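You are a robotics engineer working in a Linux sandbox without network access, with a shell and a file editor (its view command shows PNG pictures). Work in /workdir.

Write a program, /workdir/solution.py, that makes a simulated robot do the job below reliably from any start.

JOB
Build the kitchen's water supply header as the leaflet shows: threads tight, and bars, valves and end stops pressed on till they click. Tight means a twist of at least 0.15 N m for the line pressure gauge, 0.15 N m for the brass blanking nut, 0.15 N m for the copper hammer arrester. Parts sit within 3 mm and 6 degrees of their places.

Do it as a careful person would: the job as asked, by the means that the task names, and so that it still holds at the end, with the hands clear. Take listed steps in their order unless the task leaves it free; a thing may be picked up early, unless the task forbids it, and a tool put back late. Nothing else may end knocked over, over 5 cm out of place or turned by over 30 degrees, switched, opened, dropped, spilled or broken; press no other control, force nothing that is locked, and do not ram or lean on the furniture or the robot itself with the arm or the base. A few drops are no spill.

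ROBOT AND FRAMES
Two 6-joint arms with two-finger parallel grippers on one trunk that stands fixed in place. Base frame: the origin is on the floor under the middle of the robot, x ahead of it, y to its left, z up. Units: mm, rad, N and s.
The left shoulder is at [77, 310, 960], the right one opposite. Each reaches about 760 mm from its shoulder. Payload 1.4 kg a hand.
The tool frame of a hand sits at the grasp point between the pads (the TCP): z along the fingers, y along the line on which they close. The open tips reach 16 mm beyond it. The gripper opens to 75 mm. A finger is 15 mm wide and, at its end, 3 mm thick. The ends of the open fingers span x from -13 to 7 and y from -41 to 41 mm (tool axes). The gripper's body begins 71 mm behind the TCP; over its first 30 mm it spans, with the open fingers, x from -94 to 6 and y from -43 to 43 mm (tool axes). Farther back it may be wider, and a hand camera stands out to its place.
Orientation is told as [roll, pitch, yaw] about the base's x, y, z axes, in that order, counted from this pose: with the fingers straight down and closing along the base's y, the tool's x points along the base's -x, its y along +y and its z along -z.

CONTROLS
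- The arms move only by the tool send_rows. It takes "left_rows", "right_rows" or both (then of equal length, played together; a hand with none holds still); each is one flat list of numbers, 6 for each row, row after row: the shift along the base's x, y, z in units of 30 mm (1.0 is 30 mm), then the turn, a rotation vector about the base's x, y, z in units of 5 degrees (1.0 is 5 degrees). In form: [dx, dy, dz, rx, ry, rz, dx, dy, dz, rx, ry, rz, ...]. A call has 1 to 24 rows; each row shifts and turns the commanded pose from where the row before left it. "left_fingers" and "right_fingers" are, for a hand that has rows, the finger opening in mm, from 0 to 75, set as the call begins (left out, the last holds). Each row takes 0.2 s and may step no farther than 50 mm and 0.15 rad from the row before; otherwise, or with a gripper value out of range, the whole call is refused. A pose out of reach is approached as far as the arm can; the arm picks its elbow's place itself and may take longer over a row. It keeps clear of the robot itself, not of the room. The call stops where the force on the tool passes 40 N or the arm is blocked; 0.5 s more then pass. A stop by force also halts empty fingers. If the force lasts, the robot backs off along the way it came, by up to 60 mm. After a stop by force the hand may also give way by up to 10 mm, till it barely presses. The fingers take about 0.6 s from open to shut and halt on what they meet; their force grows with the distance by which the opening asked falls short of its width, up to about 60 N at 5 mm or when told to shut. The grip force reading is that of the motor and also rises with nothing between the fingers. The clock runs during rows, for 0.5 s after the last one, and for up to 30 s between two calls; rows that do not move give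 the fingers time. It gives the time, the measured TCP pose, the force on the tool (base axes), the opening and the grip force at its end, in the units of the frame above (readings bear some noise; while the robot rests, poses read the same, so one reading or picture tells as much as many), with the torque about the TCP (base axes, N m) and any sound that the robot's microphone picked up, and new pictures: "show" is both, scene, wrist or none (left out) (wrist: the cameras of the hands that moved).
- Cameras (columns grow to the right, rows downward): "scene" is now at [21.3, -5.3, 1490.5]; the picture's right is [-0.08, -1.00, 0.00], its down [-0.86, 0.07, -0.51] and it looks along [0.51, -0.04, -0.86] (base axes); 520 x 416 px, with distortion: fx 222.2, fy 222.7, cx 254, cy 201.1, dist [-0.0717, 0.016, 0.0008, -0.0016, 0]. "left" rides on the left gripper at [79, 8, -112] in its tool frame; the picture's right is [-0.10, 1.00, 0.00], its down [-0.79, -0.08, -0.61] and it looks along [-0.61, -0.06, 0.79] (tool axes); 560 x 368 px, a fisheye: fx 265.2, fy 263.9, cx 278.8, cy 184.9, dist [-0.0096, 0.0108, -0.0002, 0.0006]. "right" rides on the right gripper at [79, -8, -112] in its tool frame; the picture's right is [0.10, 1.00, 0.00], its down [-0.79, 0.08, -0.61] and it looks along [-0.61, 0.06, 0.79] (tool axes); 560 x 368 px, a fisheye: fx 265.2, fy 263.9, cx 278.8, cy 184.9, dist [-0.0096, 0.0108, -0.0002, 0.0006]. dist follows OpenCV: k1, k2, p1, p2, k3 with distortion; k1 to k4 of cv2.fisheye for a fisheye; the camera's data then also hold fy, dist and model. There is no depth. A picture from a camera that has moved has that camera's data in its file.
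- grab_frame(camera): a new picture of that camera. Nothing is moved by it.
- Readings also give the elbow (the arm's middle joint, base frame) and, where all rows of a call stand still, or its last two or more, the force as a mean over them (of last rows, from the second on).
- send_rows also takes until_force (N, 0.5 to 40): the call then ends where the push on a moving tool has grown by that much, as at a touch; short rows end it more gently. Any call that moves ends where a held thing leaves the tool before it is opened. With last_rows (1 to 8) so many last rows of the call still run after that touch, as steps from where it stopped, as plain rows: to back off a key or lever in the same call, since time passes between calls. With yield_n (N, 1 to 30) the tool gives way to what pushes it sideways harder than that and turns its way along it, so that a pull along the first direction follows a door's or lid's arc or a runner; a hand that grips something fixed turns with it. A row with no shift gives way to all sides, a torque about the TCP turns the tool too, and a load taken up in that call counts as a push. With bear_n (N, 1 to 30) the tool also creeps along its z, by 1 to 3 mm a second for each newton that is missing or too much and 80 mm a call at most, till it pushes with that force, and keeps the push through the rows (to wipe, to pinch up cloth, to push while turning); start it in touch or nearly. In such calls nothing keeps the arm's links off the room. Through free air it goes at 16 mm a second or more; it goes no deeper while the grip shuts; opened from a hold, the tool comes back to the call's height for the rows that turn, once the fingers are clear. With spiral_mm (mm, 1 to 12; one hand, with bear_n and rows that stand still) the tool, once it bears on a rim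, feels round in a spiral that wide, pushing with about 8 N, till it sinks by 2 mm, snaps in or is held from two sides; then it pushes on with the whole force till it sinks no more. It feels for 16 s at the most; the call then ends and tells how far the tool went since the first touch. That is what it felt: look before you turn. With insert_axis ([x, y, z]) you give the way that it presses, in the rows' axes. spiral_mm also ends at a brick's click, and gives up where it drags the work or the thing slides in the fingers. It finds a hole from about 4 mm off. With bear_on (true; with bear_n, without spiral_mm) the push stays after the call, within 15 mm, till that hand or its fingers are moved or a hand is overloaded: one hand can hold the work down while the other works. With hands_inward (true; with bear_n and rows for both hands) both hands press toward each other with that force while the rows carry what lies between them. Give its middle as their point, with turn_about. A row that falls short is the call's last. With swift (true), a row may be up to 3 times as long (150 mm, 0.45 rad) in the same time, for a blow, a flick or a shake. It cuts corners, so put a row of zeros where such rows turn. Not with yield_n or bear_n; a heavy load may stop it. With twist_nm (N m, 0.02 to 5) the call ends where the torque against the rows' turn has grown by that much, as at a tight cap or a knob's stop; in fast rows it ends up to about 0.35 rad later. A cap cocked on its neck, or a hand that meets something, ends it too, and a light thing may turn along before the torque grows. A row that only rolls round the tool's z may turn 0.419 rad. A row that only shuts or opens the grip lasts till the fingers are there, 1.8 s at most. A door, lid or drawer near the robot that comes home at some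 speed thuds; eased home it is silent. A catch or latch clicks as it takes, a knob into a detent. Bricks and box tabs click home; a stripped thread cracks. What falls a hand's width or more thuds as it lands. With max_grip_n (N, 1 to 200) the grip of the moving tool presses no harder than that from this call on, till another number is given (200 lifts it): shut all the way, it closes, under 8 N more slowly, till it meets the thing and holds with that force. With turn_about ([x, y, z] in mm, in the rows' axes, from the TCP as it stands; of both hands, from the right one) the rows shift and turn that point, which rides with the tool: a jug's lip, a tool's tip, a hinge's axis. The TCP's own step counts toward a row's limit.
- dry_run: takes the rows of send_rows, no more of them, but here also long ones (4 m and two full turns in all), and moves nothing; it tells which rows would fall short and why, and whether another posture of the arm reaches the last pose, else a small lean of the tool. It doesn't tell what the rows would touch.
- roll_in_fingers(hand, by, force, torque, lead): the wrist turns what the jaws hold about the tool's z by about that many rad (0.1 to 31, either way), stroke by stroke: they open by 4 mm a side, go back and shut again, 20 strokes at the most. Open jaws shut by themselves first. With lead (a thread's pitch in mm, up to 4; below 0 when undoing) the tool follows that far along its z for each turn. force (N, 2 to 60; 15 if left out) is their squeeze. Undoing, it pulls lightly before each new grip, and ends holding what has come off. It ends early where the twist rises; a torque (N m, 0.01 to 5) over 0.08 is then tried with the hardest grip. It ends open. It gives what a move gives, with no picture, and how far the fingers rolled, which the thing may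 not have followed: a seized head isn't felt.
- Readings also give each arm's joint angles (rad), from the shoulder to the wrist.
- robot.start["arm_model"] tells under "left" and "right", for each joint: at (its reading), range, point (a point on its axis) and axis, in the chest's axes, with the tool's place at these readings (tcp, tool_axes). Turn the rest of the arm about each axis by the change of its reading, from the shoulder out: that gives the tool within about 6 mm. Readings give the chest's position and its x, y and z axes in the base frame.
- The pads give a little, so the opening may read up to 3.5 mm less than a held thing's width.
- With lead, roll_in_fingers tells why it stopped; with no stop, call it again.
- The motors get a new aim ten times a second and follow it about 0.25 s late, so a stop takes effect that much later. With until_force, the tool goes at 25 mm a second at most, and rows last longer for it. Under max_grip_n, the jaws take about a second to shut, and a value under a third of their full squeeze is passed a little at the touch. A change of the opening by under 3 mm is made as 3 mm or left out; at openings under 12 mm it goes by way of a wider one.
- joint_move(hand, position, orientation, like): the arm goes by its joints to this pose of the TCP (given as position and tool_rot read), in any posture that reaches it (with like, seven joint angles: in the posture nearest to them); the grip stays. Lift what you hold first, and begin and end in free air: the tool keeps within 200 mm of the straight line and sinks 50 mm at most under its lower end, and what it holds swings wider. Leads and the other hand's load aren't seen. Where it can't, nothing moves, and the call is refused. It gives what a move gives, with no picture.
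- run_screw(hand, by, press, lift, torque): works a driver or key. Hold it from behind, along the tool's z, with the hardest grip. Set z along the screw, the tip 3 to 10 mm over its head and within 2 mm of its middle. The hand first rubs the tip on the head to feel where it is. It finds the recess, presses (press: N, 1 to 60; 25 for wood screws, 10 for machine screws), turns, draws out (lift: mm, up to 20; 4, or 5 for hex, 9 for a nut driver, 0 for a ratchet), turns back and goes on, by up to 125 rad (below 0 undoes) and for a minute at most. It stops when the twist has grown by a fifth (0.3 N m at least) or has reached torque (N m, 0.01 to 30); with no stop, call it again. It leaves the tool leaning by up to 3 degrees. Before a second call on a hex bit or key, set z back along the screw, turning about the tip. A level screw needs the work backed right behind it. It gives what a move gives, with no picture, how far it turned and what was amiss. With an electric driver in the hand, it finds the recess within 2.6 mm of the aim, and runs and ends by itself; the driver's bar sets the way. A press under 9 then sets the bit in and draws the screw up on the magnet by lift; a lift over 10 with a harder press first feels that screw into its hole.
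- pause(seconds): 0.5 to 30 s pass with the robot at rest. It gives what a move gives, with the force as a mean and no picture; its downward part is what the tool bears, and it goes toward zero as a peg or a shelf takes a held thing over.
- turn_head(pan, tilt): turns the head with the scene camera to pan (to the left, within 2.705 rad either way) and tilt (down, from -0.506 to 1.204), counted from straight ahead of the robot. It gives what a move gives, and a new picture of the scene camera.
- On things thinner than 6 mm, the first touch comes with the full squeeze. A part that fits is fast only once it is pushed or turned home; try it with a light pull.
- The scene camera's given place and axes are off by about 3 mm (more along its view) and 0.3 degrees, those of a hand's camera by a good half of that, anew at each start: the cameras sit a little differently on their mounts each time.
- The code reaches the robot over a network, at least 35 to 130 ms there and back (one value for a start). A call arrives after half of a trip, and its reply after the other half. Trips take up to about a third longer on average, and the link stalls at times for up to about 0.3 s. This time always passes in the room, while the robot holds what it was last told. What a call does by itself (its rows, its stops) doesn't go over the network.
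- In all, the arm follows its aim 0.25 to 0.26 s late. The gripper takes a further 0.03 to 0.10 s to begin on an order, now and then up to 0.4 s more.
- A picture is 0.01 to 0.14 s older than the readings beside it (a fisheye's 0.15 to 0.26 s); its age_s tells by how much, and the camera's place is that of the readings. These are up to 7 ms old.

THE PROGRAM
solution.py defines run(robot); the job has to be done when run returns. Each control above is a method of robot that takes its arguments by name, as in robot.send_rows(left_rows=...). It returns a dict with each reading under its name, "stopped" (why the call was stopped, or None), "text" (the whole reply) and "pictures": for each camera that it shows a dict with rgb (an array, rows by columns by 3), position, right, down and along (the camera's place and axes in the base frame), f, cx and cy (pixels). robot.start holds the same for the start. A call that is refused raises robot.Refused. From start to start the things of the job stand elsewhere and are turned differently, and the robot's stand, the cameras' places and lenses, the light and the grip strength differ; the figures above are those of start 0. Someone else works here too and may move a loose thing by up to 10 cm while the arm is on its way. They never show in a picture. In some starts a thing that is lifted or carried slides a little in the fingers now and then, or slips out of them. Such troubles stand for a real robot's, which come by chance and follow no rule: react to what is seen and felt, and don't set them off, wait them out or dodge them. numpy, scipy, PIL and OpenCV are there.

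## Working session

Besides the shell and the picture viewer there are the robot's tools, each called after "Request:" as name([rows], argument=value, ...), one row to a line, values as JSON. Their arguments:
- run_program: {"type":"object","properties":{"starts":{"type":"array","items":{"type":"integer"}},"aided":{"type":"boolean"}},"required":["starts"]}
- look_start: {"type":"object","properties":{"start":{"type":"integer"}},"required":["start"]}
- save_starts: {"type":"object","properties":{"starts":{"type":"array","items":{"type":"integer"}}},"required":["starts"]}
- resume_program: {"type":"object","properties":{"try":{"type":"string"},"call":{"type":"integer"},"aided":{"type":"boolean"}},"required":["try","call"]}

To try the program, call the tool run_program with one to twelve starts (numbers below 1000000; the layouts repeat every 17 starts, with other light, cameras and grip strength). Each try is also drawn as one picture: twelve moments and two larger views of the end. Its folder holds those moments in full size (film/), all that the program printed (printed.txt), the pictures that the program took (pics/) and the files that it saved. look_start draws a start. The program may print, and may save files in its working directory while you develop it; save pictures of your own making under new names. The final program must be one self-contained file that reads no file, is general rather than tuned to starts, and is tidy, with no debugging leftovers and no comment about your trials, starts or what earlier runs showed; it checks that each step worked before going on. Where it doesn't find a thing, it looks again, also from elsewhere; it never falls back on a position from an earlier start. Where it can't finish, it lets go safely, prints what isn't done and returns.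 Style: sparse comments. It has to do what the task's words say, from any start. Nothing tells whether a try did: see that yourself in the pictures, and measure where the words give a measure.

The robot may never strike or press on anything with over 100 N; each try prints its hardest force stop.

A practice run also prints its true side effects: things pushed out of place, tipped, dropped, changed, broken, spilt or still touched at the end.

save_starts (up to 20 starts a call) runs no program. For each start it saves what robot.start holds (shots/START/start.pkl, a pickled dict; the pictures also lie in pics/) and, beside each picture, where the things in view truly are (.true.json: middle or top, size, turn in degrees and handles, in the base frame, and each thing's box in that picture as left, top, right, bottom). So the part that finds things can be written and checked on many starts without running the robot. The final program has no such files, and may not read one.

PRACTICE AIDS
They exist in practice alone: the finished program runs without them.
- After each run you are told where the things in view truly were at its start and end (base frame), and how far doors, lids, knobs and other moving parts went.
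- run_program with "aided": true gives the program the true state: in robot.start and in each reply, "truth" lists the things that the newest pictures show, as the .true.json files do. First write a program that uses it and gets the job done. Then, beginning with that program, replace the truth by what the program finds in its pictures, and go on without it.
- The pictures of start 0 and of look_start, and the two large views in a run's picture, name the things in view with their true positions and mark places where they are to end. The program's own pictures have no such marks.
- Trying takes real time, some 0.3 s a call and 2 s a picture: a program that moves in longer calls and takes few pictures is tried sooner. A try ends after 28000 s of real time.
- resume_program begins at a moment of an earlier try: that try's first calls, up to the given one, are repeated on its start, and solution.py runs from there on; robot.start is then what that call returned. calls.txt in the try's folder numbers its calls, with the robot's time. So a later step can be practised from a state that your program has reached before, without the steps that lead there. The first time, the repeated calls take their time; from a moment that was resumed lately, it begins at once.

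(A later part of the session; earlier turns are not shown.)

```bash
cd /workdir; cat src/c_world.py
```

```text
# ---------------------------------------------------------------- seeing

def spd_inverse(M):
    scale = 1 / np.sqrt(np.diag(M))
    scale = scale[:, None] * scale[None]
    return np.linalg.inv(M * scale) * scale


def spread(mm, degrees):
    return np.diag(np.r_[np.broadcast_to(mm, 3), np.broadcast_to(degrees, 3) * DEG] ** 2)


def sample(image, uv):
    flat = uv.reshape(-1, uv.shape[-2], 2).astype(np.float32)
    out = cv2.remap(image, flat, None, cv2.INTER_LINEAR, borderMode=cv2.BORDER_REPLICATE)
    return out.reshape(uv.shape[:-1] + (-1,))


class Angles:
    """Six uncertain joint angles."""

    def __init__(self, value=np.zeros(6)):
        self.value = value

    def move(self, step):
        self.value = self.value + step


class Frame:
    """An uncertain pose."""

    def __init__(self, T):
        self.value = T

    def move(self, step):
        self.value = nudged(self.value, step)


class Stance:
    """An arm at rest: its readings, and how the true joints differ from them."""

    def __init__(self, arm, q, gap, slack):
        self.arm, self.q, self.gap, self.slack = arm, q, gap, slack
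        self.known = None

    def carry(self, frame):
        """Pose of a frame that rides on the tool, and its slopes against each unknown."""
        q = self.q + self.arm.offsets.value + self.slack.value
        if self.known is None or (self.known[0] != q).any():
            self.known = (q, *self.arm.chain.forward(q))
        _, tool, J, _ = self.known
        base = self.arm.base.value
        tool = base @ shifted(tool, -self.arm.chain.points[0])
        T = tool @ frame.value
        J = lever(T[:3, 3] - tool[:3, 3]) @ both(base[:3, :3]) @ J
        return T, [(self.arm.offsets, J), (self.slack, J), (frame, both(tool[:3, :3])),
                   (self.arm.base, lever(T[:3, 3] - base[:3, 3]))]

    def tool(self):
        return self.carry(Frame(np.eye(4)))[0]


class Thing:
    def __init__(self, kind, colour, shape, frame=None, holder=None):
        self.kind, self.colour, self.shape, self.frame, self.holder = kind, colour, shape, frame, holder
        self.name = f"{colour} {kind}".strip()

    @property
    def T(self):
        return self.holder.stance.carry(self.frame)[0] if self.holder else self.frame.value

    @property
    def p(self):
        return self.T[:3, 3]


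class Shot:
    def __init__(self, picture, mount, arm, stances):
        self.lens, self.mount, self.arm, self.stances = Lens(picture), mount, arm, stances
        self.rgb = np.ascontiguousarray(np.asarray(picture["rgb"], np.uint8)[..., :3])
        self.blurs = {}

    def camera(self):
        if self.arm:
            return self.stances[self.arm].carry(self.mount)
        return self.mount.value, [(self.mount, np.eye(6))]

    def relative(self, frame, holder):
        """Pose of a frame as the camera sees it, and its slopes against each unknown."""
        C, camera_slopes = self.camera()
        T, slopes = self.stances[holder].carry(frame) if holder else (frame.value, [(frame, np.eye(6))])
        turn = both(C[:3, :3].T)
        back = -turn @ lever(T[:3, 3] - C[:3, 3])
        return inverse(C) @ T, [(u, turn @ J) for u, J in slopes] + [(u, back @ J) for u, J in camera_slopes]

    def tints(self, uv, blur):
        if blur not in self.blurs:
            smooth = cv2.GaussianBlur(colour_features(self.rgb), (0, 0), blur)
            self.blurs[blur] = np.clip(smooth * 48 + 128.5, 0, 255).astype(np.uint8)
        return (sample(self.blurs[blur], uv).astype(np.float32) - 128) / 48

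    def shows(self, uv, margin=4):
        size = np.array(self.rgb.shape[1::-1])
        inside = ((uv > margin) & (uv < size - 1 - margin)).all(-1)
        return inside & (norm(uv - size / 2, axis=-1) < 0.51 * size[0]) if self.lens.fisheye else inside


class Outline:
    """The edges of a thing that a shot should show, with the paints on their two sides."""

    def __init__(self, shot, thing, scenery, reach=1.5):
        self.shot, self.thing = shot, thing
        self.T, self.slopes = shot.relative(thing.frame, thing.holder)
        points, along = thing.shape.outline(inverse(self.T)[:3, 3])
        X = apply(self.T, points)
        uv = shot.lens.project(X)
        keep = shot.shows(uv) & (X[:, 2] > 5)
        X, uv, along = X[keep], uv[keep], along[keep] @ self.T[:3, :3].T
        optics = shot.lens.slopes(X)
        along = np.einsum("nij,nj->ni", optics, along)
        normal = unit(along) @ np.array([[0, 1], [-1, 0]])
        rays = np.vstack([unit(X), shot.lens.rays(np.vstack([uv - reach * normal, uv + reach * normal]))])
        own, paint = self.cast(thing.shape, self.T, rays)
        depth, clear = own.copy(), np.ones(len(rays), bool)
        far = np.tile(norm(X, axis=1), 3)
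        toward = unit(apply(self.T, thing.shape.middle))
        cone = np.arccos(np.clip(rays @ toward, -1, 1)).max(initial=0)
        for other, shape, T in scenery:
            middle = apply(T, shape.middle)
            if other is thing or (norm(middle) > shape.reach and
                                  angle_between(middle, toward) > cone + np.arcsin(shape.reach / norm(middle))):
                continue
            t, colour = self.cast(shape, T, rays)
            paint, depth = np.where(t < depth, colour, paint), np.minimum(t, depth)
            clear &= t > far - 2.5
        paint = np.where(paint < 0, PAINT["bench"], paint).reshape(3, -1)
        mine = (np.isfinite(own) & (own <= depth)).reshape(3, -1)
        free = (own > far - 1.2).reshape(3, -1)[0] & (mine[1] | mine[2])
        telling = (paint[1] != paint[2]) | METAL[paint[1]]
        keep = free & telling & clear.reshape(3, -1).all(0) & (norm(along, axis=1) * far[:len(X)] > 0.15 * shot.lens.f[0])
        cells = np.c_[np.floor(uv / 2), np.floor(wrap(np.arctan2(*normal.T), np.pi) / 0.8)]
        first = np.flatnonzero(keep)[np.unique(cells[keep], axis=0, return_index=True)[1]]
        self.X, self.uv, self.normal, self.paints = X[first], uv[first], normal[first], paint[1:, first]
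        self.outward = (mine[1] * 1.0 - mine[2])[first]
        self.contrast = TINTS[self.paints[1]] - TINTS[self.paints[0]]
        self.shiny = METAL[self.paints].any(0)
        self.optics = np.concatenate([optics[first], cross((self.X - self.T[:3, 3])[:, None], optics[first])], 2)
        self.J = np.einsum("ni,nij->nj", self.normal, self.optics)

    @staticmethod
    def cast(shape, T, rays):
        return shape.cast(inverse(T)[:3, 3], rays @ T[:3, :3])

    def agreement(self, step):
        """How well colour steps across the edges match the expected ones, from 0 to 1."""
        want, size = norm(self.contrast, axis=1) + 1e-6, norm(step, axis=-1) + 1e-6
        along = (step * self.contrast).sum(-1) / want
        match = np.clip(2.5 * along / (want + 0.15), 0, 1) * np.clip(2 * along / size - 0.6, 0, 1)
        return np.maximum(match, np.where(self.shiny, 0.45, 0.08) * np.clip(size / 0.3, 0, 1))

    def scores(self, twists, width):
        pick = self.uv + np.einsum("nij,kj->kni", self.optics, twists)
        after, before = (self.shot.tints(pick + k * width * self.normal, 0.45 * width) for k in (1, -1))
        return self.agreement(after - before).sum(1)

    def find_edges(self, span):
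        offsets = np.arange(-span - 2, span + 2.01, 0.5)
        line = self.uv + offsets[:, None, None] * self.normal
        aside = self.normal[:, ::-1] * [1, -1]
        rgb = sum(sample(self.shot.rgb, line + k * aside).astype(np.float32) for k in (-1, 0, 1)) / 3
        rgb = cv2.GaussianBlur(rgb, (1, 5), sigmaX=0, sigmaY=1.0)
        sharp, tint = norm(rgb[2:] - rgb[:-2], axis=2), colour_features(rgb)
        before, here, after = sharp[2:-4], sharp[3:-3], sharp[4:-2]
        weight = self.agreement(tint[7:-1] - tint[1:-7]) * (here > before) * (here >= after) * np.clip(here / 6, 0, 1)
        weight *= np.sqrt(here / (cv2.dilate(here, np.ones((9, 1), np.uint8)) + 1e-6))
        place = offsets[4:-4, None] + 0.25 * (before - after) / np.minimum(before - 2 * here + after, -1e-6)
        best = np.argsort(-weight, axis=0)[:3]
        self.found, self.weight = np.take_along_axis(place, best, 0), np.take_along_axis(weight, best, 0)

    def pull(self, twist, doubt):
        """Normal equations for the thing's pose, from the edges found near the outline after this twist."""
        variance = 0.3 ** 2 + doubt
        off = self.found - self.J @ twist
        likely = self.weight * np.exp(-0.5 * off ** 2 / (variance + 0.35 ** 2))
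        share = likely / (likely.sum(0) + 0.12)
        self.held = share.sum(0)
        off = (share * off).sum(0) / (self.held + 1e-9)
        w = self.held / variance
        # Blur widens a whole outline and shading shifts it; such errors don't average out along it.
        A = np.c_[self.J, 0.2 * self.outward, 0.12 * self.normal, off]
        M = A.T @ (A * w[:, None])
        M = M - M[:, 6:9] @ np.linalg.solve(M[6:9, 6:9] + np.eye(3), M[6:9])
        return M[:6, :6], M[:6, 9]


class Sighting:
    def __init__(self, outline, twist):
        self.shot, self.thing = outline.shot, outline.thing
        self.frame, self.holder = self.thing.frame, self.thing.holder
        self.T = nudged(outline.T, twist)
        self.H, self.g = outline.pull(twist, 0)
        self.count, self.held = len(outline.uv), outline.held.sum()


def quality(sightings):
    return sum(s.held for s in sightings) / (sum(s.count for s in sightings) + 4)


class World:
    """A joint estimate of the arms' errors, the cameras' mounts and the poses of all things."""

    def __init__(self):
        self.unknowns, self.things, self.sightings = [], [], []
        self.info, self.away, self.covariance = np.zeros((0, 0)), np.zeros(0), None
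        self.random = np.random.default_rng(0)

    def rows(self, unknowns):
        return np.concatenate([6 * self.unknowns.index(u) + np.arange(6) for u in unknowns])

    def add(self, unknown, noise, links=()):
        """Takes in an unknown that is a sum of linked ones and of this noise."""
        self.unknowns.append(unknown)
        self.info, self.away = np.pad(self.info, (0, 6)), np.pad(self.away, (0, 6))
        rows = self.rows([unknown] + [u for u, _ in links])
        A = np.hstack([np.eye(6)] + [-M for _, M in links])
        np.add.at(self.info, np.ix_(rows, rows), A.T @ spd_inverse(noise) @ A)
        self.away[-6:] = -A @ self.away[rows]
        self.covariance = None
        return unknown

    def normal_equations(self):
        H, g = self.info.copy(), -self.info @ self.away
        for s in self.sightings:
            T, slopes = s.shot.relative(s.frame, s.holder)
            rows, G = self.rows([u for u, _ in slopes]), np.hstack([J for _, J in slopes])
            np.add.at(H, np.ix_(rows, rows), G.T @ s.H @ G)
            np.add.at(g, rows, G.T @ (s.g - s.H @ difference(T, s.T)))
        return H, g

    def relax(self, rounds=2):
        for _ in range(rounds):
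            H, g = self.normal_equations()
            self.covariance = spd_inverse(H)
            step = self.covariance @ g
            self.away = self.away + step
            for unknown, part in zip(self.unknowns, step.reshape(-1, 6)):
                unknown.move(part)

    def doubt(self, unknowns):
        if self.covariance is None:
            self.covariance = spd_inverse(self.normal_equations()[0])
        rows = self.rows(unknowns)
        return self.covariance[np.ix_(rows, rows)]

    def settle(self, needed):
        """Folds the sightings into the estimate and forgets the unknowns that are no longer needed."""
        needed = [u for u in self.unknowns if u in needed]
        self.covariance = self.doubt(needed)
        self.unknowns, self.sightings = needed, []
        self.info, self.away = spd_inverse(self.covariance), np.zeros(6 * len(needed))

    def scenery(self, shot, also=()):
        to_camera = inverse(shot.camera()[0])
        items = [(t, t.shape, shot.relative(t.frame, t.holder)[0]) for t in dict.fromkeys([*self.things, *also])]
        return items + [(None, stance.arm.cover(stance.gap), to_camera @ stance.tool()) for stance in shot.stances.values()]

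    def outlines(self, shots, things, reach=1.5, least=5):
        found = []
        for shot in shots:
            scenery = self.scenery(shot, things)
            for thing, shape, T in scenery:
                middle = apply(T, shape.middle)
                if thing in things and (norm(middle) < 2 * shape.reach or middle[2] > 0 and shot.shows(
                        shot.lens.project(middle), -shot.lens.f[0] * shape.reach / norm(middle))):
                    outline = Outline(shot, thing, scenery, reach)
                    if len(outline.uv) >= least:
                        found.append(outline)
        return found

    @staticmethod
    def gains(outline, unknowns):
        G = np.zeros((6, len(unknowns), 6))
        for u, J in outline.slopes:
            G[:, unknowns.index(u)] += J
        return G.reshape(6, -1)

    def match(self, shots, things, widths=(), rounds=2):
        """Fits the things' outlines to the shots, after a search at these blurs. Leaves the estimate as it was."""
        unknowns = list(dict.fromkeys(u for s in shots for t in things for u, _ in s.relative(t.frame, t.holder)[1]))
        values = [u.value for u in unknowns]
        covariance = self.doubt(unknowns)
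        info, moved, sightings = spd_inverse(covariance), np.zeros(len(covariance)), []

        def advance(step):
            moved[:] += step
            for u, part in zip(unknowns, step.reshape(-1, 6)):
                u.move(part)

        for width in widths:
            outlines = self.outlines(shots, things, min(width, 2.0))
            if outlines:
                step, covariance = self.search(outlines, unknowns, covariance, info, moved, width)
                advance(step)
        for turn in range(rounds):
            outlines = self.outlines(shots, things)
            gains = [self.gains(o, unknowns) for o in outlines]
            doubts = [np.minimum(np.einsum("ni,ij,nj->n", o.J, G @ covariance @ G.T, o.J), 9 / 9 ** turn)
                      for o, G in zip(outlines, gains)]
            for o, doubt in zip(outlines, doubts):
                o.find_edges(np.clip(np.ceil(2.5 * np.sqrt(doubt.max())), 3, 7))
            step = np.zeros(len(moved))
            for cooling in (1, 1, 0.4, 0.15, 0.05, 0, 0)[3 * (turn > 0):]:
                H, g = info.copy(), -info @ (moved + step)
                for o, G, doubt in zip(outlines, gains, doubts):
                    own_H, own_g = o.pull(G @ step, cooling * doubt)
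                    H, g = H + G.T @ own_H @ G, g + G.T @ own_g
                step += spd_inverse(H) @ g
            sightings = [Sighting(o, G @ step) for o, G in zip(outlines, gains)]
            advance(step)
        for u, value in zip(unknowns, values):
            u.value = value
        return sightings

    def search(self, outlines, unknowns, covariance, info, moved, width):
        """Tries many poses within the doubt, and narrows it around the best."""
        gains = [self.gains(o, unknowns) for o in outlines]
        root = np.linalg.cholesky(covariance)
        seen = sum(root.T @ G.T @ o.J.T @ o.J @ G @ root for o, G in zip(outlines, gains))
        count = sum(len(o.uv) for o in outlines)
        sizes, ways = np.linalg.eigh(seen / count)
        sizes, ways = np.sqrt(np.maximum(sizes, 1e-9)) / width, root @ ways
        wide = sizes > 0.25
        best, scale = np.zeros(wide.sum()), np.ones(wide.sum())
        for tries in (int(np.clip(60 * np.prod(1 + 2 * sizes[wide]), 100, 4000)), 200) if wide.any() else ():
            z = best + self.random.normal(size=(tries, len(best))) * scale * (np.arange(tries) > 0)[:, None]
            steps = z @ ways[:, wide].T
            score = sum(o.scores(steps @ G.T, width) for o, G in zip(outlines, gains)) / count
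            score -= 0.004 * np.einsum("ki,ki->k", (moved + steps) @ info, moved + steps)
            best, scale = z[score.argmax()], np.minimum(1, 0.5 / sizes[wide])
        narrow = ways * np.minimum(1, 0.7 / sizes)
        return ways[:, wide] @ best, narrow @ narrow.T

    def accept(self, sightings):
        self.sightings += sightings
        self.relax()
```

```bash
cd /workdir; cat src/d_arm.py; cat dev/core.py dev/harness.py
```

```text
# ---------------------------------------------------------------- moving

class Trouble(Exception):
    pass


def blend(A, B, count):
    step = difference(B, A)
    return [nudged(A, step * (i + 1) / count) for i in range(count)]


def subdivide(poses, mm, degrees):
    path = []
    for A, B in zip(poses, poses[1:]):
        step = difference(B, A)
        path += blend(A, B, int(max(norm(step[:3]) / mm, norm(step[3:]) / DEG / degrees)) + 1)
    return path


def hand_points(gap, sign):
    """Points on the skin of a hand; those of the fingers come first."""
    points = []
    for z in (16.5, 10, 3, -5, -15, -27, -40, -55, -70):
        back, thickness = max(-13 - 0.8 * (16.5 - z), -72), 3 + 0.25 * (16.5 - z)
        for x, y in itertools.product(np.linspace(7, back, 4 if z > 0 else 3), (0, thickness)):
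            points += [[x, gap / 2 + y, z], [x, -gap / 2 - y, z]]
    points += itertools.product((6, -27, -60, -94), (-45, -22, 0, 22, 45), (-71, -101))
    points += itertools.product((-5, -85), (-30, 0, 30), (-140, -180))
    points += [[x, 8 * sign, -128] for x in (15, 30, 45, 60)]
    points += [[84, 8 * sign, -118] + 18 * unit(way) for way in itertools.product((-1, 0, 1), repeat=3) if any(way)]
    return np.array(points, float)


FINGER_POINTS = 120
WEIGHTS = dict(bar=3.3, nut=0.5, gauge=0.8, arrester=1.0, valve=0.4, pipe=0.1, stop=0.3)


class Relief:
    """How high things stand over each spot of the bench."""

    CELL, CORNER, SIZE = 2.0, np.array([200.0, -780.0]), (330, 780)
    ROOMS = (0, 2, 4, 6, 10, 16, 24)

    def __init__(self, solids, bench, back):
        x = self.CORNER[0] + self.CELL * np.arange(self.SIZE[0])
        heights = np.repeat((bench + 4 * np.maximum(x - back, 0))[:, None], self.SIZE[1], 1).astype(np.float32)
        for corners in sorted(solids, key=lambda c: c[:, 2].max()):
            cells = np.round((corners[:, :2] - self.CORNER)[:, ::-1] / self.CELL).astype(np.int32)
            cv2.fillConvexPoly(heights, cv2.convexHull(cells), float(corners[:, 2].max()))
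        discs = [cv2.getStructuringElement(cv2.MORPH_ELLIPSE, (room + 1, room + 1)) for room in self.ROOMS]
        self.layers = np.stack([cv2.dilate(heights, disc) for disc in discs], -1)

    def over(self, points):
        cells = np.clip(np.round((points[..., :2] - self.CORNER) / self.CELL), 0, np.array(self.SIZE) - 1).astype(int)
        return self.layers[cells[..., 0], cells[..., 1]]

    def clearance(self, T, points):
        """The room around points that ride on each of these poses; it only grows on the way up."""
        X = points @ np.swapaxes(T[..., :3, :3], -1, -2) + T[..., None, :3, 3]
        return np.minimum(X[..., 2:].astype(np.float32) - self.over(X), np.float32(self.ROOMS)).max(-1).min(-1)


class Arm:
    PLAY = np.array([0.11, 0, 0, 0, 0.05, 0]) * DEG
    SAG = np.array([0, 0.045, 0.07, 0.15, 0.15, 0]) * DEG
    STIFFNESS = np.array([80, 80, 80, 10, 10, 10])
    FRICTION = np.array([0.13, 0.08, 0.14, 0.21, 0.21, 0.16]) * DEG
    SLACK = np.diag((np.array([0.06, 0.04, 0.04, 0.08, 0.06, 0.1]) * DEG) ** 2)

    def __init__(self, rig, side):
        start, world = rig.robot.start, rig.world
        self.rig, self.side, self.sign = rig, side, 1 if side == "left" else -1
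        self.chain = Chain(start, side)
        self.given_mount = inverse(self.chain.start_tool) @ camera_pose(start["pictures"][side])
        self.offsets = world.add(Angles(), np.diag((np.array([1, 1, 1, 3, 2, 3]) * DEG) ** 2))
        self.base = world.add(Frame(pose(self.chain.points[0])), spread([6, 5, 3], [0.4, 0.7, 0.3]))
        self.mount = world.add(Frame(self.given_mount), spread(2, 0.2))
        self.q, self.read, self.aim = self.chain.start_q, self.chain.start_tool, self.chain.start_tool
        self.gap, self.play, self.travel = start[side + "_finger_gap"], np.zeros(6), 0.0
        self.force, self.torque = np.zeros(3), np.zeros(3)
        self.last = Stance(self, self.bent(self.q), self.gap, world.add(Angles(), self.SLACK))
        self.covers, self.load, self.lead, self.wrench, self.contact = {}, None, np.zeros(6), np.zeros(6), np.zeros(3)

    def cover(self, gap):
        return self.covers.get(round(gap)) or self.covers.setdefault(round(gap), hand_shape(round(gap)))

    def bent(self, q):
        strain = self.chain.solve(self.aim) - q
        strain -= np.clip(strain, -0.4 * DEG, 0.4 * DEG)
        return q + self.play + self.SAG * (self.chain.gravity(q) - self.STIFFNESS * strain)

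    def pass_through(self, q):
        self.play = np.clip(self.play - (q - self.q), -self.PLAY, self.PLAY)
        self.travel += abs(q - self.q).max()
        self.q = q

    def note(self, read):
        self.read = read
        self.pass_through(self.chain.solve(read))

    @property
    def stance(self):
        if self.travel > 0.002 or abs(self.gap - self.last.gap) > 1:
            kept = 0.9 * np.exp(-self.travel / 0.3)
            slack = self.rig.world.add(Angles(kept * self.last.slack.value), (1 - kept ** 2) * self.SLACK,
                                       [(self.last.slack, kept * np.eye(6))])
            self.last, self.travel = Stance(self, self.bent(self.q), self.gap, slack), 0.0
        elif self.travel:
            self.last, self.travel = Stance(self, self.bent(self.q), self.gap, self.last.slack), 0.0
        return self.last

    @property
    def T(self):
        return self.stance.tool()

    def true_joints(self, T):
        return self.chain.solve(pose(self.chain.points[0]) @ inverse(self.base.value) @ T)

    def true_pose(self, q):
        return self.base.value @ shifted(self.chain.forward(q)[0], -self.chain.points[0])

    def ease(self, T):
        """How far, in degrees, the joints stay from their limits and the elbow from being straight."""
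        q = self.true_joints(T)
        low = np.maximum(self.chain.low + np.maximum(self.offsets.value, 0), [-9, -9, 0.45, -9, -9, -9])
        high = self.chain.high + np.minimum(self.offsets.value, 0)
        return (np.minimum(q - low, high - q) * [1, 1, 0.5, 1, 1, 1]).min(-1) / DEG

    def torques(self, J, T, wrench):
        """What the motors add to carry the load and to put out a force and twist at the point of contact."""
        W = lever(T[:3, :3] @ self.contact).T @ (wrench * [1, 1, 1, 1000, 1000, 1000])
        if self.load:
            middle = apply(self.load.frame.value, self.load.shape.middle)
            W = W + lever(T[:3, :3] @ middle)[2] * WEIGHTS[self.load.kind]
        return J.T @ W / 1000

    def orders(self, path, wrenches):
        """For each true pose: the readings there, the orders that hold it, and the width of friction's band."""
        slack = 0.9 * self.stance.slack.value
        start = previous = self.true_joints(self.T)
        play, rows = self.play, []
        for T, wrench in zip(path, wrenches):
            if self.ease(T) < -2:
                raise Trouble(f"the {self.side} arm can't reach {np.round(T[:3, 3])}")
            q = self.true_joints(T)
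            gravity, motor = self.chain.gravity(q), self.torques(self.chain.forward(q)[1], T, wrench)
            play = np.clip(play - (q - previous), -self.PLAY, self.PLAY)
            read = q - self.offsets.value - self.SAG * (gravity - motor) - play - slack * np.exp(-abs(q - start).max() / 0.3)
            rows.append((read, read + motor / self.STIFFNESS, self.FRICTION + 0.04 * abs(gravity - motor) * DEG * [0, 1, 0.5, 1, 0, 0]))
            previous = q
        return np.swapaxes(rows, 0, 1)

    def send(self, joints, rest=0, fingers=None, **options):
        """Plays these orders for the joints, one a row."""
        aims = [self.aim]
        for q in joints:
            aims += subdivide([aims[-1], self.chain.forward(q)[0]], 49, 8.5)
        steps = [difference(B, A) for A, B in zip(aims, aims[1:])] + [np.zeros(6)] * rest
        if fingers is not None:
            options[self.side + "_fingers"] = float(np.clip(fingers, 0, 75))
        for first in range(0, len(steps), 24):
            rows = np.array(steps[first:first + 24]) / np.r_[[30] * 3, [5 * DEG] * 3]
            self.aim = aims[min(first + 24, len(aims) - 1)]
            reply = self.rig.call("send_rows", **{self.side + "_rows": rows.ravel().tolist()}, **options)
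            if reply["stopped"]:
                self.aim = self.read
                break
        return reply

    def play_path(self, path, wrenches=None, **options):
        """Takes the tool through these true poses, one a row."""
        wrenches = np.zeros((len(path), 6)) if wrenches is None else wrenches
        reads, holds, bands = self.orders(path, wrenches)
        lead, joints = self.lead, []
        for read, before, hold, band in zip(reads, [self.q, *reads], holds, bands):
            lead = np.clip(lead + (read - before) / (0.1 * DEG), -1, 1)
            joints.append(hold + lead * band)
        for q in reads[:-1]:
            self.pass_through(q)
        self.lead, self.wrench = lead, wrenches[-1]
        reply = self.send(joints, **options)
        self.rig.log.append((self.side, self.rig.robot.n, lead, reads[-1] - self.q, reads[-1]-reads[max(len(reads)-2,0)], bands[-1], self.load and self.load.kind, wrenches[-1]))
        return reply

    def follow(self, poses, mm=40, degrees=7, **options):
        return self.play_path(subdivide([self.T, *poses], mm, degrees), **options)

    def skin(self, gap=None):
        points = hand_points(self.gap if gap is None else gap, self.sign)
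        return np.vstack([points, apply(self.load.frame.value, self.load.shape.skin)]) if self.load else points

    def swing(self, A, B, relief, skin):
        """A path by the joints that passes over everything."""
        a, b = self.true_joints(A), self.true_joints(B)
        needed = min(15, relief.clearance(np.array([A, B]), skin).min() - 2)
        for rise in np.array([0, 3, 6, 10, 15, 22, 30]) * DEG:
            corners = [a, a - rise * np.eye(6)[1], b - rise * np.eye(6)[1], b]
            path = np.array([self.true_pose(q) for p, r in zip(corners, corners[1:])
                             for q in np.linspace(p, r, int(abs(r - p).max() / DEG) + 2)[1:]])
            if relief.clearance(path, skin).min() >= needed:
                return path
        raise Trouble(f"the {self.side} arm finds no free way")

    def go(self, goal, relief, up=0.0, down=0.0, fingers=None, **options):
        """Goes straight up, swings over, and comes straight down on the goal."""
        A, B = shifted(self.T, EZ * up), shifted(goal, EZ * down)
        mm, degrees = (28, 6) if self.load else (42, 7.5)
        path = subdivide([self.T, A], 14, degrees) if up else []
        last = A
        way = self.swing(A, B, relief, self.skin(max(self.gap, fingers or 0)))
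        for T, following in zip(way, way[1:]):
            step = difference(following, last)
            if norm(step[:3]) > mm or norm(step[3:]) > degrees * DEG:
                path.append(last := T)
        path += [B] + (subdivide([B, goal], 14, degrees) if down else [])
        return self.play_path(path, fingers=fingers, **options)

    def creep(self, T, mm=0.7, tries=4, point=np.zeros(3)):
        """Works against the joints' friction till a point on the tool is where this pose puts it."""
        for attempt in range(tries + 1):
            miss = (apply(T, point) - apply(self.T, point)) * [1, 1, 0.5]
            if norm(miss) < mm * (1 + 0.15 * attempt) and norm(difference(T, self.T)[3:]) < 0.8 * DEG:
                return True
            if attempt < tries:
                read, hold, band = self.orders([T], np.zeros((1, 6)))[:, 0]
                error, strain = read - self.q, self.chain.solve(self.aim) - self.q - (hold - read)
                way = np.sign(error)
                self.lead = np.clip(error / (0.1 * DEG), -1, 1)
                self.send([hold + self.lead * np.maximum(band, way * strain)])
        return False

    def push(self, T, wrench, rows=4, **options):
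        wrenches = np.linspace(self.wrench, np.r_[wrench, 0, 0, 0][:6], rows + 1)[1:]
        return self.play_path([T] * rows, wrenches, **options)

    def set_fingers(self, gap, **options):
        return self.send([], 1, gap, **options)


class Rig:
    def __init__(self, robot):
        self.robot, self.world, self.heard, self.log = robot, World(), [], []
        self.arms = self.left, self.right = Arm(self, "left"), Arm(self, "right")

    def call(self, name, **arguments):
        reply = getattr(self.robot, name)(**arguments)
        for arm in self.arms:
            if arm.side + "_position" in reply:
                turn = Rotation.from_euler("xyz", reply[arm.side + "_tool_rot"]).as_matrix()
                arm.note(pose(reply[arm.side + "_position"], turn @ FINGERS_DOWN))
                arm.gap = reply[arm.side + "_finger_gap"]
                arm.force, arm.torque = (np.array(reply[arm.side + k]) for k in ("_wrist_force", "_ft_torque"))
        return reply

    def shoot(self, arm):
        picture = self.call("grab_frame", camera=arm.side)["pictures"][arm.side]
        arm.note(camera_pose(picture) @ inverse(arm.given_mount))
        return Shot(picture, arm.mount, arm, {a: a.stance for a in self.arms})

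    def overview(self, pan=0.0, tilt=0.95):
        picture = self.call("turn_head", pan=pan, tilt=tilt)["pictures"]["scene"]
        mount = self.world.add(Frame(camera_pose(picture)), spread(3, 0.3))
        return Shot(picture, mount, None, {a: a.stance for a in self.arms})

    def settle(self, shots=()):
        needed = [t.frame for t in self.world.things]
        for arm in self.arms:
            needed += [arm.offsets, arm.base, arm.mount, arm.last.slack]
        for shot in shots:
            needed += [shot.mount] + [stance.slack for stance in shot.stances.values()]
        self.world.settle(needed)

    def relief(self, without=()):
        things = [t for t in self.world.things if not t.holder and t not in without]
        board = self.world.things[0]
        return Relief([apply(t.T, part) for t in things for part in t.shape.parts], board.p[2] - 18, board.p[0] + 112)

    def rehome(self, thing, holder, noise):
        """Lets a thing ride on a hand from now on, or stay where it is."""
        T, slopes = thing.holder.stance.carry(thing.frame) if thing.holder else (thing.T, [(thing.frame, np.eye(6))])
        frame = Frame(T)
        if holder:
            frame.value = inverse(holder.T) @ T
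            back = both(holder.T[:3, :3].T)
            slopes += [(u, -J) for u, J in holder.stance.carry(frame)[1] if u is not frame]
            slopes, noise = [(u, back @ J) for u, J in slopes], back @ noise @ back.T
        if thing.holder:
            thing.holder.load = None
        thing.frame, thing.holder = self.world.add(frame, noise, slopes), holder
        if holder:
            holder.load = thing
import os,glob
os.environ.setdefault('OMP_NUM_THREADS','1');os.environ.setdefault('OPENBLAS_NUM_THREADS','1')
for _f in sorted(glob.glob('/workdir/src/*.py')): exec(compile(open(_f).read(),_f,'exec'))
import pickle,time
np.set_printoptions(precision=2,suppress=True,linewidth=200)
cv2.setNumThreads(1)
def draw(w,shot,things=None,s=2,crop=None):
    im=cv2.resize(np.ascontiguousarray((255*(np.asarray(shot.rgb,np.float32)[...,::-1]/255)**.8).astype(np.uint8)),None,fx=s,fy=s,interpolation=cv2.INTER_CUBIC)
    for o in w.outlines([shot],things or w.things):
        o.find_edges(3);o.pull(np.zeros(6),0)
        for uv,h in zip(o.uv,o.held):
            cv2.circle(im,tuple(np.round(((uv+.5)*s-.5)*16).astype(int)),16 if s>2 else 12,(0,255,0) if h>.5 else (255,0,255),-1,cv2.LINE_AA,4)
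    if shot.arm: im=im[::-1,::-1]
    if crop: im=im[crop[1]*s:crop[3]*s,crop[0]*s:crop[2]*s]
    return np.ascontiguousarray(im)
from core import *
import core,io,sys,traceback
SKIP=('left_','right_','chest','head','time','left joints','right joints','truth')
def notes(r): return [l for l in r['text'].split('\n') if not l.startswith(SKIP)]
class Tap:
    """Logs calls; counts them for checkpoints."""
    def __init__(s,robot,n=0,verbose=False):
        s._r=robot;s.start=robot.start;s.Refused=robot.Refused;s.n=n;s.f=open('calls.pkl','wb');s.verbose=verbose;s.last=None;s.truth=None;s.t=0
        s._log('start',{},robot.start)
    def _log(s,name,kw,r):
        d={k:v for k,v in r.items() if k!='pictures'}
        d['pictures']={c:{**{k:v for k,v in p.items() if k!='rgb'},'png':cv2.imencode('.png',p['rgb'])[1]} for c,p in (r.get('pictures') or {}).items()}
        pickle.dump((s.n,name,kw,d),s.f);s.f.flush()
    def __getattr__(s,name):
        def f(**kw):
            s.n+=1;r=getattr(s._r,name)(**kw);s._log(name,kw,r);s.last=r;s.t=r.get('time',s.t)
            if r.get('truth'):s.truth=r['truth']
            if s.verbose and name!='grab_frame' and (notes(r) or r['stopped']):print(f'  #{s.n}',r['stopped'] or '',notes(r))
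            return r
        return f
def readlog(path):
    out=[];f=open(path+'/calls.pkl','rb')
    while True:
        try:n,name,kw,d=pickle.load(f)
        except Exception:return out
        for p in d['pictures'].values():p['rgb']=cv2.imdecode(p.pop('png'),1)
        out.append((n,name,kw,d))
def save(job,name):
    robot=job.robot;job.robot=None
    Shot.__getstate__=lambda s:{**s.__dict__,'blurs':{}}
    pickle.dump((robot.n,job),open(f'ck_{name}.pkl','wb'));job.robot=robot
    print(f'== checkpoint {name} at call {robot.n} t={robot.t}')
def load(path,robot=None,verbose=True):
    n,job=pickle.load(open(path if path.startswith('/') else '/workdir/runs/'+path,'rb'))
    job.robot=Tap(robot,n,verbose) if robot else None
    if not hasattr(job,'log'):job.log=[]
    for a in job.arms:
        for k,v in dict(lead=np.zeros(6),wrench=np.zeros(6),contact=np.zeros(3)).items():a.__dict__.setdefault(k,v)
    return job
def pr(*a): print(*[np.round(x,1) if isinstance(x,(np.ndarray,float,np.floating)) else x for x in a],flush=True)
def d6(A,B): return difference(A,B)*[1,1,1,57.3,57.3,57.3]
def pix(sh,u,v,z,flipped=True):
    if flipped and sh.arm: u,v=559-u,367-v
    C=sh.camera()[0];d=C[:3,:3]@sh.lens.rays(np.array([u,v],float));return C[:3,3]+d*(z-C[2,3])/d[2]
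def ortho(sh,X,half=40,n=400,z0=None,z1=None,grid=True):
    """view of a vertical plane through X facing the camera"""
    C=sh.camera()[0];X=np.array(X,float);r=unit(cross(X-C[:3,3],EZ));k=n/(2*half)
    z0=-10 if z0 is None else z0;z1=z0+2*half if z1 is None else z1
    us=np.arange(-half,half,1/k);vs=np.arange(z1,z0,-1/k)
    P=X+us[None,:,None]*r+vs[:,None,None]*EZ
    uv=sh.lens.project(apply(inverse(C),P)).astype(np.float32)
    im=cv2.remap(sh.rgb,uv[...,0],uv[...,1],cv2.INTER_CUBIC)[...,::-1];im=np.ascontiguousarray((255*(im/255)**.75).astype(np.uint8));ov=im.copy()
    if grid:
        for a in range(-200,200,10):
            x=int((a+half)*k);y=int((z1-a)*k)
            cv2.line(ov,(x,0),(x,9999),(255,255,0));cv2.line(ov,(0,y),(9999,y),(255,255,0))
            for m in(im,ov):cv2.putText(m,str(a),(1,y-1),0,.35,(255,255,255))
    return cv2.addWeighted(im,.75,ov,.25,0)
def tri(obs):
    A=np.zeros((3,3));b=np.zeros(3);L=[]
    for sh,u,v in obs:
        if sh.arm:u,v=559-u,367-v
        C=sh.camera()[0];d=C[:3,:3]@sh.lens.rays(np.array([u,v],float));M=np.eye(3)-np.outer(d,d);A+=M;b+=M@C[:3,3];L.append((M,C[:3,3]))
    X=np.linalg.solve(A,b);return X.round(),round(max(norm(M@(X-c)) for M,c in L),1)
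PINCH=np.array([-1,0,8.])
def grasp(p,yaw,tilt): return tool_pose(p,yaw*DEG,tilt*DEG)@pose(-PINCH)
def named(rig,n,k=0): return [t for t in rig.world.things if t.name==n][k]
def look(rig,arms,things=None,widths=()):
    w=rig.world;S=[rig.shoot(a) for a in arms];rig.shots=getattr(rig,'shots',[])+S
    Q=[x for x in w.match(S,things or w.things,widths) if x.held>.3*x.count];w.accept(Q);rig.settle()
    for s in S: cv2.imwrite(f'ov_{rig.robot.n:03d}_{s.arm.side}.png',draw(w,s))
    rig.shots=[]
    return Q
def state(a,tag=''): pr(tag,'n',a.rig.robot.n,'t',a.rig.robot.t,'dq',(a.chain.solve(a.aim)-a.q)/DEG,'F',a.force,'M',a.torque*10,'gap',a.gap,a.rig.robot.last.get(a.side+'_finger_force'))

def inhand(rig,arms,t,goal=None,noise=None,widths=()):
    if noise: rig.rehome(t,t.holder,spread(*noise))
    f0=t.frame.value;Q=look(rig,arms,widths=widths)
    pr('  seen',t.name,'changed',d6(t.frame.value,f0),'q',round(float(quality([q for q in Q if q.thing is t]))*100),'off',None if goal is None else d6(t.T,goal))
```

```bash
cd /workdir; cat runs/006_start3/solution.py; echo ------; cat runs/010_start3/solution.py; echo -----; cat runs/011_start3/solution.py; cat dev/ba.py dev/t1.py dev/sheet.py
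```

```text
import sys; sys.path.insert(0,'/workdir/dev')
from harness import *
from t1 import truth_things
def run(robot):
    robot=Tap(robot,verbose=True); rig=Rig(robot); w=rig.world
    truth=robot.start['truth']; truth=truth['things'] if isinstance(truth,dict) else truth
    ov=rig.overview()
    b=Thing('board','',board_shape(),w.add(Frame(upright([555,20,756.5])),spread([40,40,1],[.05,.05,3])));w.things.append(b)
    S=w.match([ov],[b],(3,1.5));w.accept(S);pr('board',b.p,quality(S))
    truth_things(w,truth,3.)
    shots=[ov];bx,by=b.p[:2]
    for a in rig.arms:
        s=a.sign
        views=[((bx-60,by+s*90,930),-30,12),((bx+10,by+s*60,900),-55,42),((bx+30,by+s*70,880),5,42),((bx-20,by+s*10,860),-25,30),
               ((bx-10,s*300,900),-30,35),((bx,s*340,900),30,38),((bx-130,s*330,900),0,5),((bx-150,s*270,880),25,5),((bx-150,s*400,880),-30,10),((bx-170,by+s*130,880),-45,5)]
        for i,(p,y,t) in enumerate(views):
            T=tool_pose(p,s*y*DEG,t*DEG)
            while a.joints_for(T) is None: t+=5;T=tool_pose(p,s*y*DEG,t*DEG)
            a.follow([T],rest=1);t0=time.time();sh=rig.shoot(a);shots.append(sh)
            if i<4:
                S=w.match([sh],[b],(6,3,1.5));w.accept(S);q=quality(S)
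                S=w.match([sh],w.things[1:],(3,1.5))
            else: S=w.match([sh],w.things,(3,1.5))
            S=[x for x in S if x.held>.3*x.count];w.accept(S)
            pr(a.side,i,t,round(q,2),round(quality(S),2),len(S),time.time()-t0,a.offsets.value/DEG,d6(a.read,a.aim))
        a.follow([tool_pose((330,s*430,950),0,15*DEG)])
    for a in rig.arms: pr(d6(a.base.value,pose(a.chain.points[0])),d6(a.mount.value,a.given_mount),np.std([x.stances[a].slack.value for x in shots if x.arm is a],0)/DEG*10)
    for t in w.things: pr(t.name,t.p)
    rig.shots=shots;save(rig,'cal')
------
import sys; sys.path.insert(0,'/workdir/dev')
from harness import *
def run(robot):
    rig=load('006_start3/ck_cal3.pkl',robot);w=rig.world;a=rig.left
    bar=named(rig,'red bar');board=w.things[0]
    G=grasp([-30,0,42],60,42);R=rig.relief()
    a.go(shifted(bar.T@G,EZ*35),R,down=20,fingers=40,rest=1);state(a,'hover')
    look(rig,[a]);a.follow([bar.T@G],mm=10,rest=1);pr(d6(a.T,bar.T@G));a.creep(bar.T@G);pr(d6(a.T,bar.T@G));state(a,'at')
    a.set_fingers(0);state(a,'shut')
    rig.rehome(bar,a,spread(1,[1,1,1]));T=shifted(a.T,EZ*40)
    a.follow([T],mm=10,rest=1);state(a,'lifted');pr(d6(a.T,T))
    inhand(rig,[a],bar,widths=(2,))
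    goal=board.T@upright([50,0,6.8],-np.pi/2);at=lambda h:shifted(goal,EZ*h)@inverse(bar.frame.value)
    a.go(at(36),rig.relief(),up=60,down=40,rest=1);state(a,'over');pr(d6(bar.T,goal))
    b=rig.right;b.go(tool_pose((500,-150,880),35*DEG,25*DEG),rig.relief(),rest=1)
    inhand(rig,[a,b],bar,goal,(.3,.3))
    for i in range(6):
        a.creep(at(29),mm=.1,tries=1);pr(d6(bar.T,goal))
    inhand(rig,[a,b],bar,goal,(.3,.3));a.creep(at(29));pr(d6(bar.T,goal))
    save(rig,'over')
    a.follow([at(12)],mm=2,rest=1);state(a,'12');pr(d6(bar.T,goal))
    inhand(rig,[a,b],bar,goal,(.5,2),(3,1.5))
    a.follow([at(0)],mm=2,rest=1);state(a,'0');pr(d6(bar.T,goal))
    a.push(at(0),[0,0,-4]);state(a,'4N');pr(d6(bar.T,goal))
    inhand(rig,[a,b],bar,goal,(.5,2),(3,1.5))
    save(rig,'down')
-----
import sys; sys.path.insert(0,'/workdir/dev')
from harness import *
def run(robot):
    rig=load('010_start3/ck_down.pkl',robot);w=rig.world;a=rig.left;b=rig.right
    bar=named(rig,'red bar');board=w.things[0];a.contact=PINCH
    goal=board.T@upright([50,0,6.8],-np.pi/2);at=lambda h:shifted(goal,EZ*h)@inverse(bar.frame.value)
    for F in (8,12,16,20,24,28):
        r=a.push(at(0),[0,0,-F],rows=3,rest=1);state(a,F);pr(d6(bar.T,goal))
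        if notes(r):break
    inhand(rig,[a,b],bar,goal,(.5,2),(3,1.5))
    a.push(at(0),[0,0,0],rows=6);state(a,0);pr(d6(bar.T,goal))
    a.push(at(0),[0,0,3],rows=3);state(a,'pull');pr(d6(bar.T,goal))
    a.push(at(0),[0,0,-3.3],rows=3);state(a,'neutral');pr(d6(bar.T,goal))
    T=a.T;rig.rehome(bar,None,spread(.5,.5));a.wrench=np.zeros(6);a.set_fingers(36);state(a,'open');pr(d6(a.T,T))
    a.follow([shifted(T,EZ*50)],mm=12,rest=1)
    inhand(rig,[a,b],bar,goal)
    save(rig,'bar1')
from t1 import *
import scipy.linalg as sl
MK={'board':lambda t:board_shape(),'bar':lambda t:bar_shape(t.colour,(2,3) if t.colour=='red' else (3,)),'valve':lambda t:valve_shape(t.colour),'pipe':lambda t:pipe_shape(t.colour),'stop':lambda t:stop_shape(),'nut':lambda t:nut_shape(),'gauge':lambda t:gauge_shape(),'arrester':lambda t:arrester_shape(),'rack':lambda t:rack_shape(),'tray':lambda t:tray_shape(*((D['tx'],D['ty']) if t.colour=='left' else (D['ux'],D['uy'])))}
def extras(w,shots,dims,dsig,kin=True,lens=True):
    arms=list(dict.fromkeys(s.arm for s in shots if s.arm));nd=len(dims);per=6*6+5;N=6*len(w.unknowns);n=N+nd+per*len(arms)
    alt={}
    for t in w.things:
        k=(t.kind,t.colour)
        if k in alt:continue
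        alt[k]=[]
        base=MK[t.kind](t)
        for d in dims:
            D[d]+=2e-3;s2=MK[t.kind](t);D[d]-=2e-3
            alt[k].append(None if s2.edges.shape!=base.edges.shape or s2.barrels.shape!=base.barrels.shape or (np.array_equal(s2.edges,base.edges) and np.array_equal(s2.barrels,base.barrels)) else s2)
    H=np.zeros((n,n));g=np.zeros(n);H[:N,:N]=w.info;g[:N]=-w.info@w.away;res=[]
    for o in w.outlines(shots,w.things):
        o.find_edges(3);o.pull(np.zeros(6),0.05)
        if o.held.sum()<.3*len(o.uv):continue
        lik=o.weight*np.exp(-.5*o.found**2/.3);sh=lik/(lik.sum(0)+.12);off=(sh*o.found).sum(0)/(sh.sum(0)+1e-9);wt=sh.sum(0)/.09
        res.append((o.thing.kind,o.shot.arm.side,np.sqrt((wt*off**2).sum()/wt.sum())))
        eye=inverse(o.T)[:3,3];P0=apply(o.T,o.thing.shape.outline(eye)[0]);idx=((P0[None]-o.X[:,None])**2).sum(2).argmin(1)
        cols=list(w.rows([u for u,_ in o.slopes]));A=[o.J@J for _,J in o.slopes]
        for j,s2 in enumerate(alt[o.thing.kind,o.thing.colour]):
            if s2 is not None: cols.append(N+j);A.append(((apply(o.T,s2.outline(eye)[0][idx])-o.X)/2e-3*o.J[:,:3]).sum(1)[:,None])
        a=o.shot.arm;b0=N+nd+per*arms.index(a);st=o.shot.stances[a];C=o.shot.camera()[0];Tw=C@o.T
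        q=st.q+a.offsets.value;ch=a.chain;R=np.eye(3);_,_,pts=ch.forward(q)
        for i in range(6):
            Rl=R if i else np.eye(3)
            A.append(o.J@(-both(C[:3,:3].T)@lever(Tw[:3,3]-pts[i])@both(Rl)));cols+=list(b0+6*i+np.arange(6))
            R=rot(R@ch.axes[i]*(q[i]-ch.zero[i]))@R
        m=(o.uv-o.shot.lens.c);r2=((m/o.shot.lens.f)**2).sum(1)
        A.append(np.c_[(o.normal*m).sum(1)/100,(o.normal*m*[1,-1]).sum(1)/100,o.normal,(o.normal*m).sum(1)*r2/100]);cols+=list(b0+36+np.arange(5))
        A=np.c_[.2*o.outward,.12*o.normal,np.hstack(A),off];M=A.T@(A*wt[:,None]);M=M[3:,3:]-M[3:,:3]@np.linalg.solve(M[:3,:3]+np.eye(3),M[:3,3:])
        np.add.at(H,np.ix_(cols,cols),M[:-1,:-1]);np.add.at(g,cols,M[:-1,-1])
    def solve(base=1e-3,link=1e-3,len_=1e-3):
        sg=np.r_[dsig,np.tile(np.r_[[3*base]*3,[.3*DEG*base]*3,np.tile([1.*link]*3+[.2*DEG*link]*3,5),np.array([1,.3,2,2,1])*len_],len(arms))]
        HH=H.copy();HH[N:,N:]+=np.diag(1/sg**2);Cv=spd_inverse(HH);x=Cv@g
        ev=g@x-np.linalg.slogdet(HH)[1]-2*np.log(sg).sum()
        return x,np.sqrt(np.diag(Cv)),ev
    return solve,N,nd,per,arms,res
if __name__=='__main__':
    run=sys.argv[1] if 0 else None
    for path,bp in (('../runs/004_start0',(532,0)),('../runs/004_start14',(585,50))):
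        w,arms,shots=build(path,bp,False)
        dims=[k for k in D if k in 'bx by bt sx sw sl cx wi wo w0 w1 wh fh e0 e1 eh ew bl bw bh p0 p1 p2 p3 sr sh tr th ir il vr vb v0 v1 v2 v3 l0 l1 lw lz0 lz1 pr pb er ec et eg'.split()]
        solve,N,nd,per,al,res=extras(w,shots,dims,np.full(len(dims),1.))
        for kw in ({},dict(len_=1),dict(link=1)):
            x,s,ev=solve(**kw);print(kw,round(ev,1))
        print({(k,h):round(np.mean([r[2] for r in res if r[:2]==(k,h)]),2) for k,h in set(r[:2] for r in res)})
        for i,a in enumerate(al):
            print('slack',np.std([sh.stances[a].slack.value for sh in shots if sh.arm is a],0)/DEG*10,'base',difference(a.base.value,pose(a.chain.points[0]))*[1,1,1,57,57,57])
            y=x[N+nd+per*i:][:per];print(y[6:36].reshape(5,6)[:,:3].ravel())
            print('off',(a.offsets.value+x[w.rows([a.offsets])])/DEG,'mount',(difference(a.mount.value,a.nominal)+x[w.rows([a.mount])])*[1,1,1,57,57,57])
        print(' '.join(f'{d}={D[d]+x[N+j]:.1f}' for j,d in enumerate(dims)))
from core import *
from sheet import sheet
class A:
    def __init__(s,w,start,side):
        s.chain=Chain(start,side);s.side=side
        s.nominal=inverse(s.chain.tool)@camera_pose(start['pictures'][side])
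        s.offsets=w.add(Angles(),np.diag((np.array([1.,1,1,3,2,3])*DEG)**2))
        s.base=w.add(Frame(pose(s.chain.points[0])),spread([6,5,3],[.3,.5,.3]));s.mount=w.add(Frame(s.nominal),spread(2,.2));s.q=s.chain.zero;s.play=np.zeros(6);s.w=w;s.c={}
    def cover(s,g):
        g=round(g)
        if g not in s.c:s.c[g]=hand_shape(g)
        return s.c[g]
    def at(s,pic,gap):
        q,_=s.chain.solve(camera_pose(pic)@inverse(s.nominal),s.q)
        P=np.array([.11,0,0,0,.05,0])*DEG;s.play=np.clip(s.play-(q-s.q),-P,P);s.q=q
        s.stance=Stance(s,q+s.play+s.chain.gravity(q)*np.array([0,.045,.07,.15,.15,0])*DEG,gap,s.w.add(Angles(),np.diag((np.array([.06,.04,.04,.08,.06,.1])*DEG)**2)))
        return s.stance
def truth_things(w,tr,sig=.3):
    for t in tr:
        n=t['name'];c=np.array(t['centre']);y=t['yaw']*DEG;col=n.split()[0]
        if t['tilt']:continue
        if 'bar' in n: th=Thing('bar',col,bar_shape(col,(2,3) if col=='red' else (3,)));T=upright([*c[:2],750],y)@pose([11,0,0])
        elif 'valve' in n: th=Thing('valve',col,valve_shape(col));T=upright([*c[:2],750],y-np.pi/2)@pose([-6,0,0])
        elif 'pipe' in n: th=Thing('pipe',col,pipe_shape(col));T=upright([*c[:2],750],y)
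        else: th=Thing('stop','',stop_shape());T=upright([*c[:2],750],y)
        th.frame=w.add(Frame(T),spread([sig,sig,.5],[.1,.1,.5]));w.things.append(th)
def build(path,boardp,verbose=True):
    import json
    Dd=pickle.load(open(path+'/log.pkl','rb'));st=Dd['start'];w=World()
    arms={h:A(w,st,h) for h in('left','right')}
    n=path.split('start')[-1];truth_things(w,json.load(open(f'/workdir/shots/{n}/pics/000_scene.true.json'))['things'],1.)
    b=Thing('board','',board_shape(),w.add(Frame(upright([*boardp,756])),spread([8,8,1],[.05,.05,2])));w.things.append(b)
    shots=[]
    order=[14,8,50,59]+[i for i in range(len(Dd['log'])) if i not in (14,8,50,59)]
    for l in Dd['log']:
        a=arms[l['h']];shots.append(Shot(l['pic'],a.mount,a,{a:a.at(l['pic'],75)}))
    for k,i in enumerate(order):
        t0=time.time();sh=shots[i]
        if k<4:
            S=w.match([sh],[b],(6,3,1.5));w.accept(S)
            S=w.match([sh],w.things[:-1],(3,1.5))
        else: S=w.match([sh],w.things)
        S=[s for s in S if s.held>.3*s.count];t1=time.time()
        if k<8 or k%6==0:w.accept(S)
        else:w.sightings+=S
        if verbose and k%8==0:print(i,len(S),round(quality(S),2),round(t1-t0,2),round(time.time()-t1,2))
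    w.relax()
    return w,arms,shots
if __name__=='__main__':
    w,arms,shots=build('../runs/004_start0',(532,0))
    for a in arms.values():print(a.offsets.value/DEG,difference(a.mount.value,a.nominal)*[1,1,1,57,57,57])
    for t in w.things:print(t.name,t.p,rotvec(t.T[:3,:3])/DEG)
    sheet([draw(w,shots[i],crop=(60,130,500,368)) for i in (1,14,35,39)],'../v/a.png',2)
import sys,pickle,cv2,numpy as np
def sheet(ims,out,cols=3,s=1.,labels=None):
    o=[]
    for i,im in enumerate(ims):
        im=cv2.resize(np.ascontiguousarray(im),None,fx=s,fy=s,interpolation=cv2.INTER_CUBIC if s>1 else cv2.INTER_AREA)
        if labels is not None: cv2.putText(im,str(labels[i]),(4,16),0,.55,(0,255,255),2)
        o.append(im)
    H=max(i.shape[0] for i in o);W=max(i.shape[1] for i in o)
    o=[cv2.copyMakeBorder(i,0,H-i.shape[0],0,W-i.shape[1],0) for i in o]
    while len(o)%cols:o.append(o[0]*0)
    cv2.imwrite(out,np.vstack([np.hstack(o[i:i+cols]) for i in range(0,len(o),cols)]))
def flip(rgb): return rgb[::-1,::-1,::-1]
def scatter(sets,xr,yr,W=280,H=240,label='',gx=1,gy=.5,lines=False):
    im=np.full((H,W,3),255,np.uint8);f=lambda x,y:(int((x-xr[0])/(xr[1]-xr[0])*W),int(H-(y-yr[0])/(yr[1]-yr[0])*H))
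    for x in np.arange(np.ceil(xr[0]/gx),xr[1]/gx)*gx:cv2.line(im,f(x,yr[0]),f(x,yr[1]),(120,)*3 if abs(x)<1e-9 else (225,)*3)
    for y in np.arange(np.ceil(yr[0]/gy),yr[1]/gy)*gy:cv2.line(im,f(xr[0],y),f(xr[1],y),(120,)*3 if abs(y)<1e-9 else (225,)*3)
    for (X,Y),c in zip(sets,[(0,0,220),(0,150,0),(220,0,0),(0,150,200),(200,0,200),(0,0,0)]*9):
        for x,y in zip(X,Y):cv2.circle(im,f(x,y),2,c,-1)
        if lines:cv2.polylines(im,[np.array([f(x,y) for x,y in zip(X,Y)])],False,c)
    cv2.putText(im,label,(3,12),0,.4,(0,0,0));cv2.rectangle(im,(0,0),(W-1,H-1),(0,0,0));return im
```

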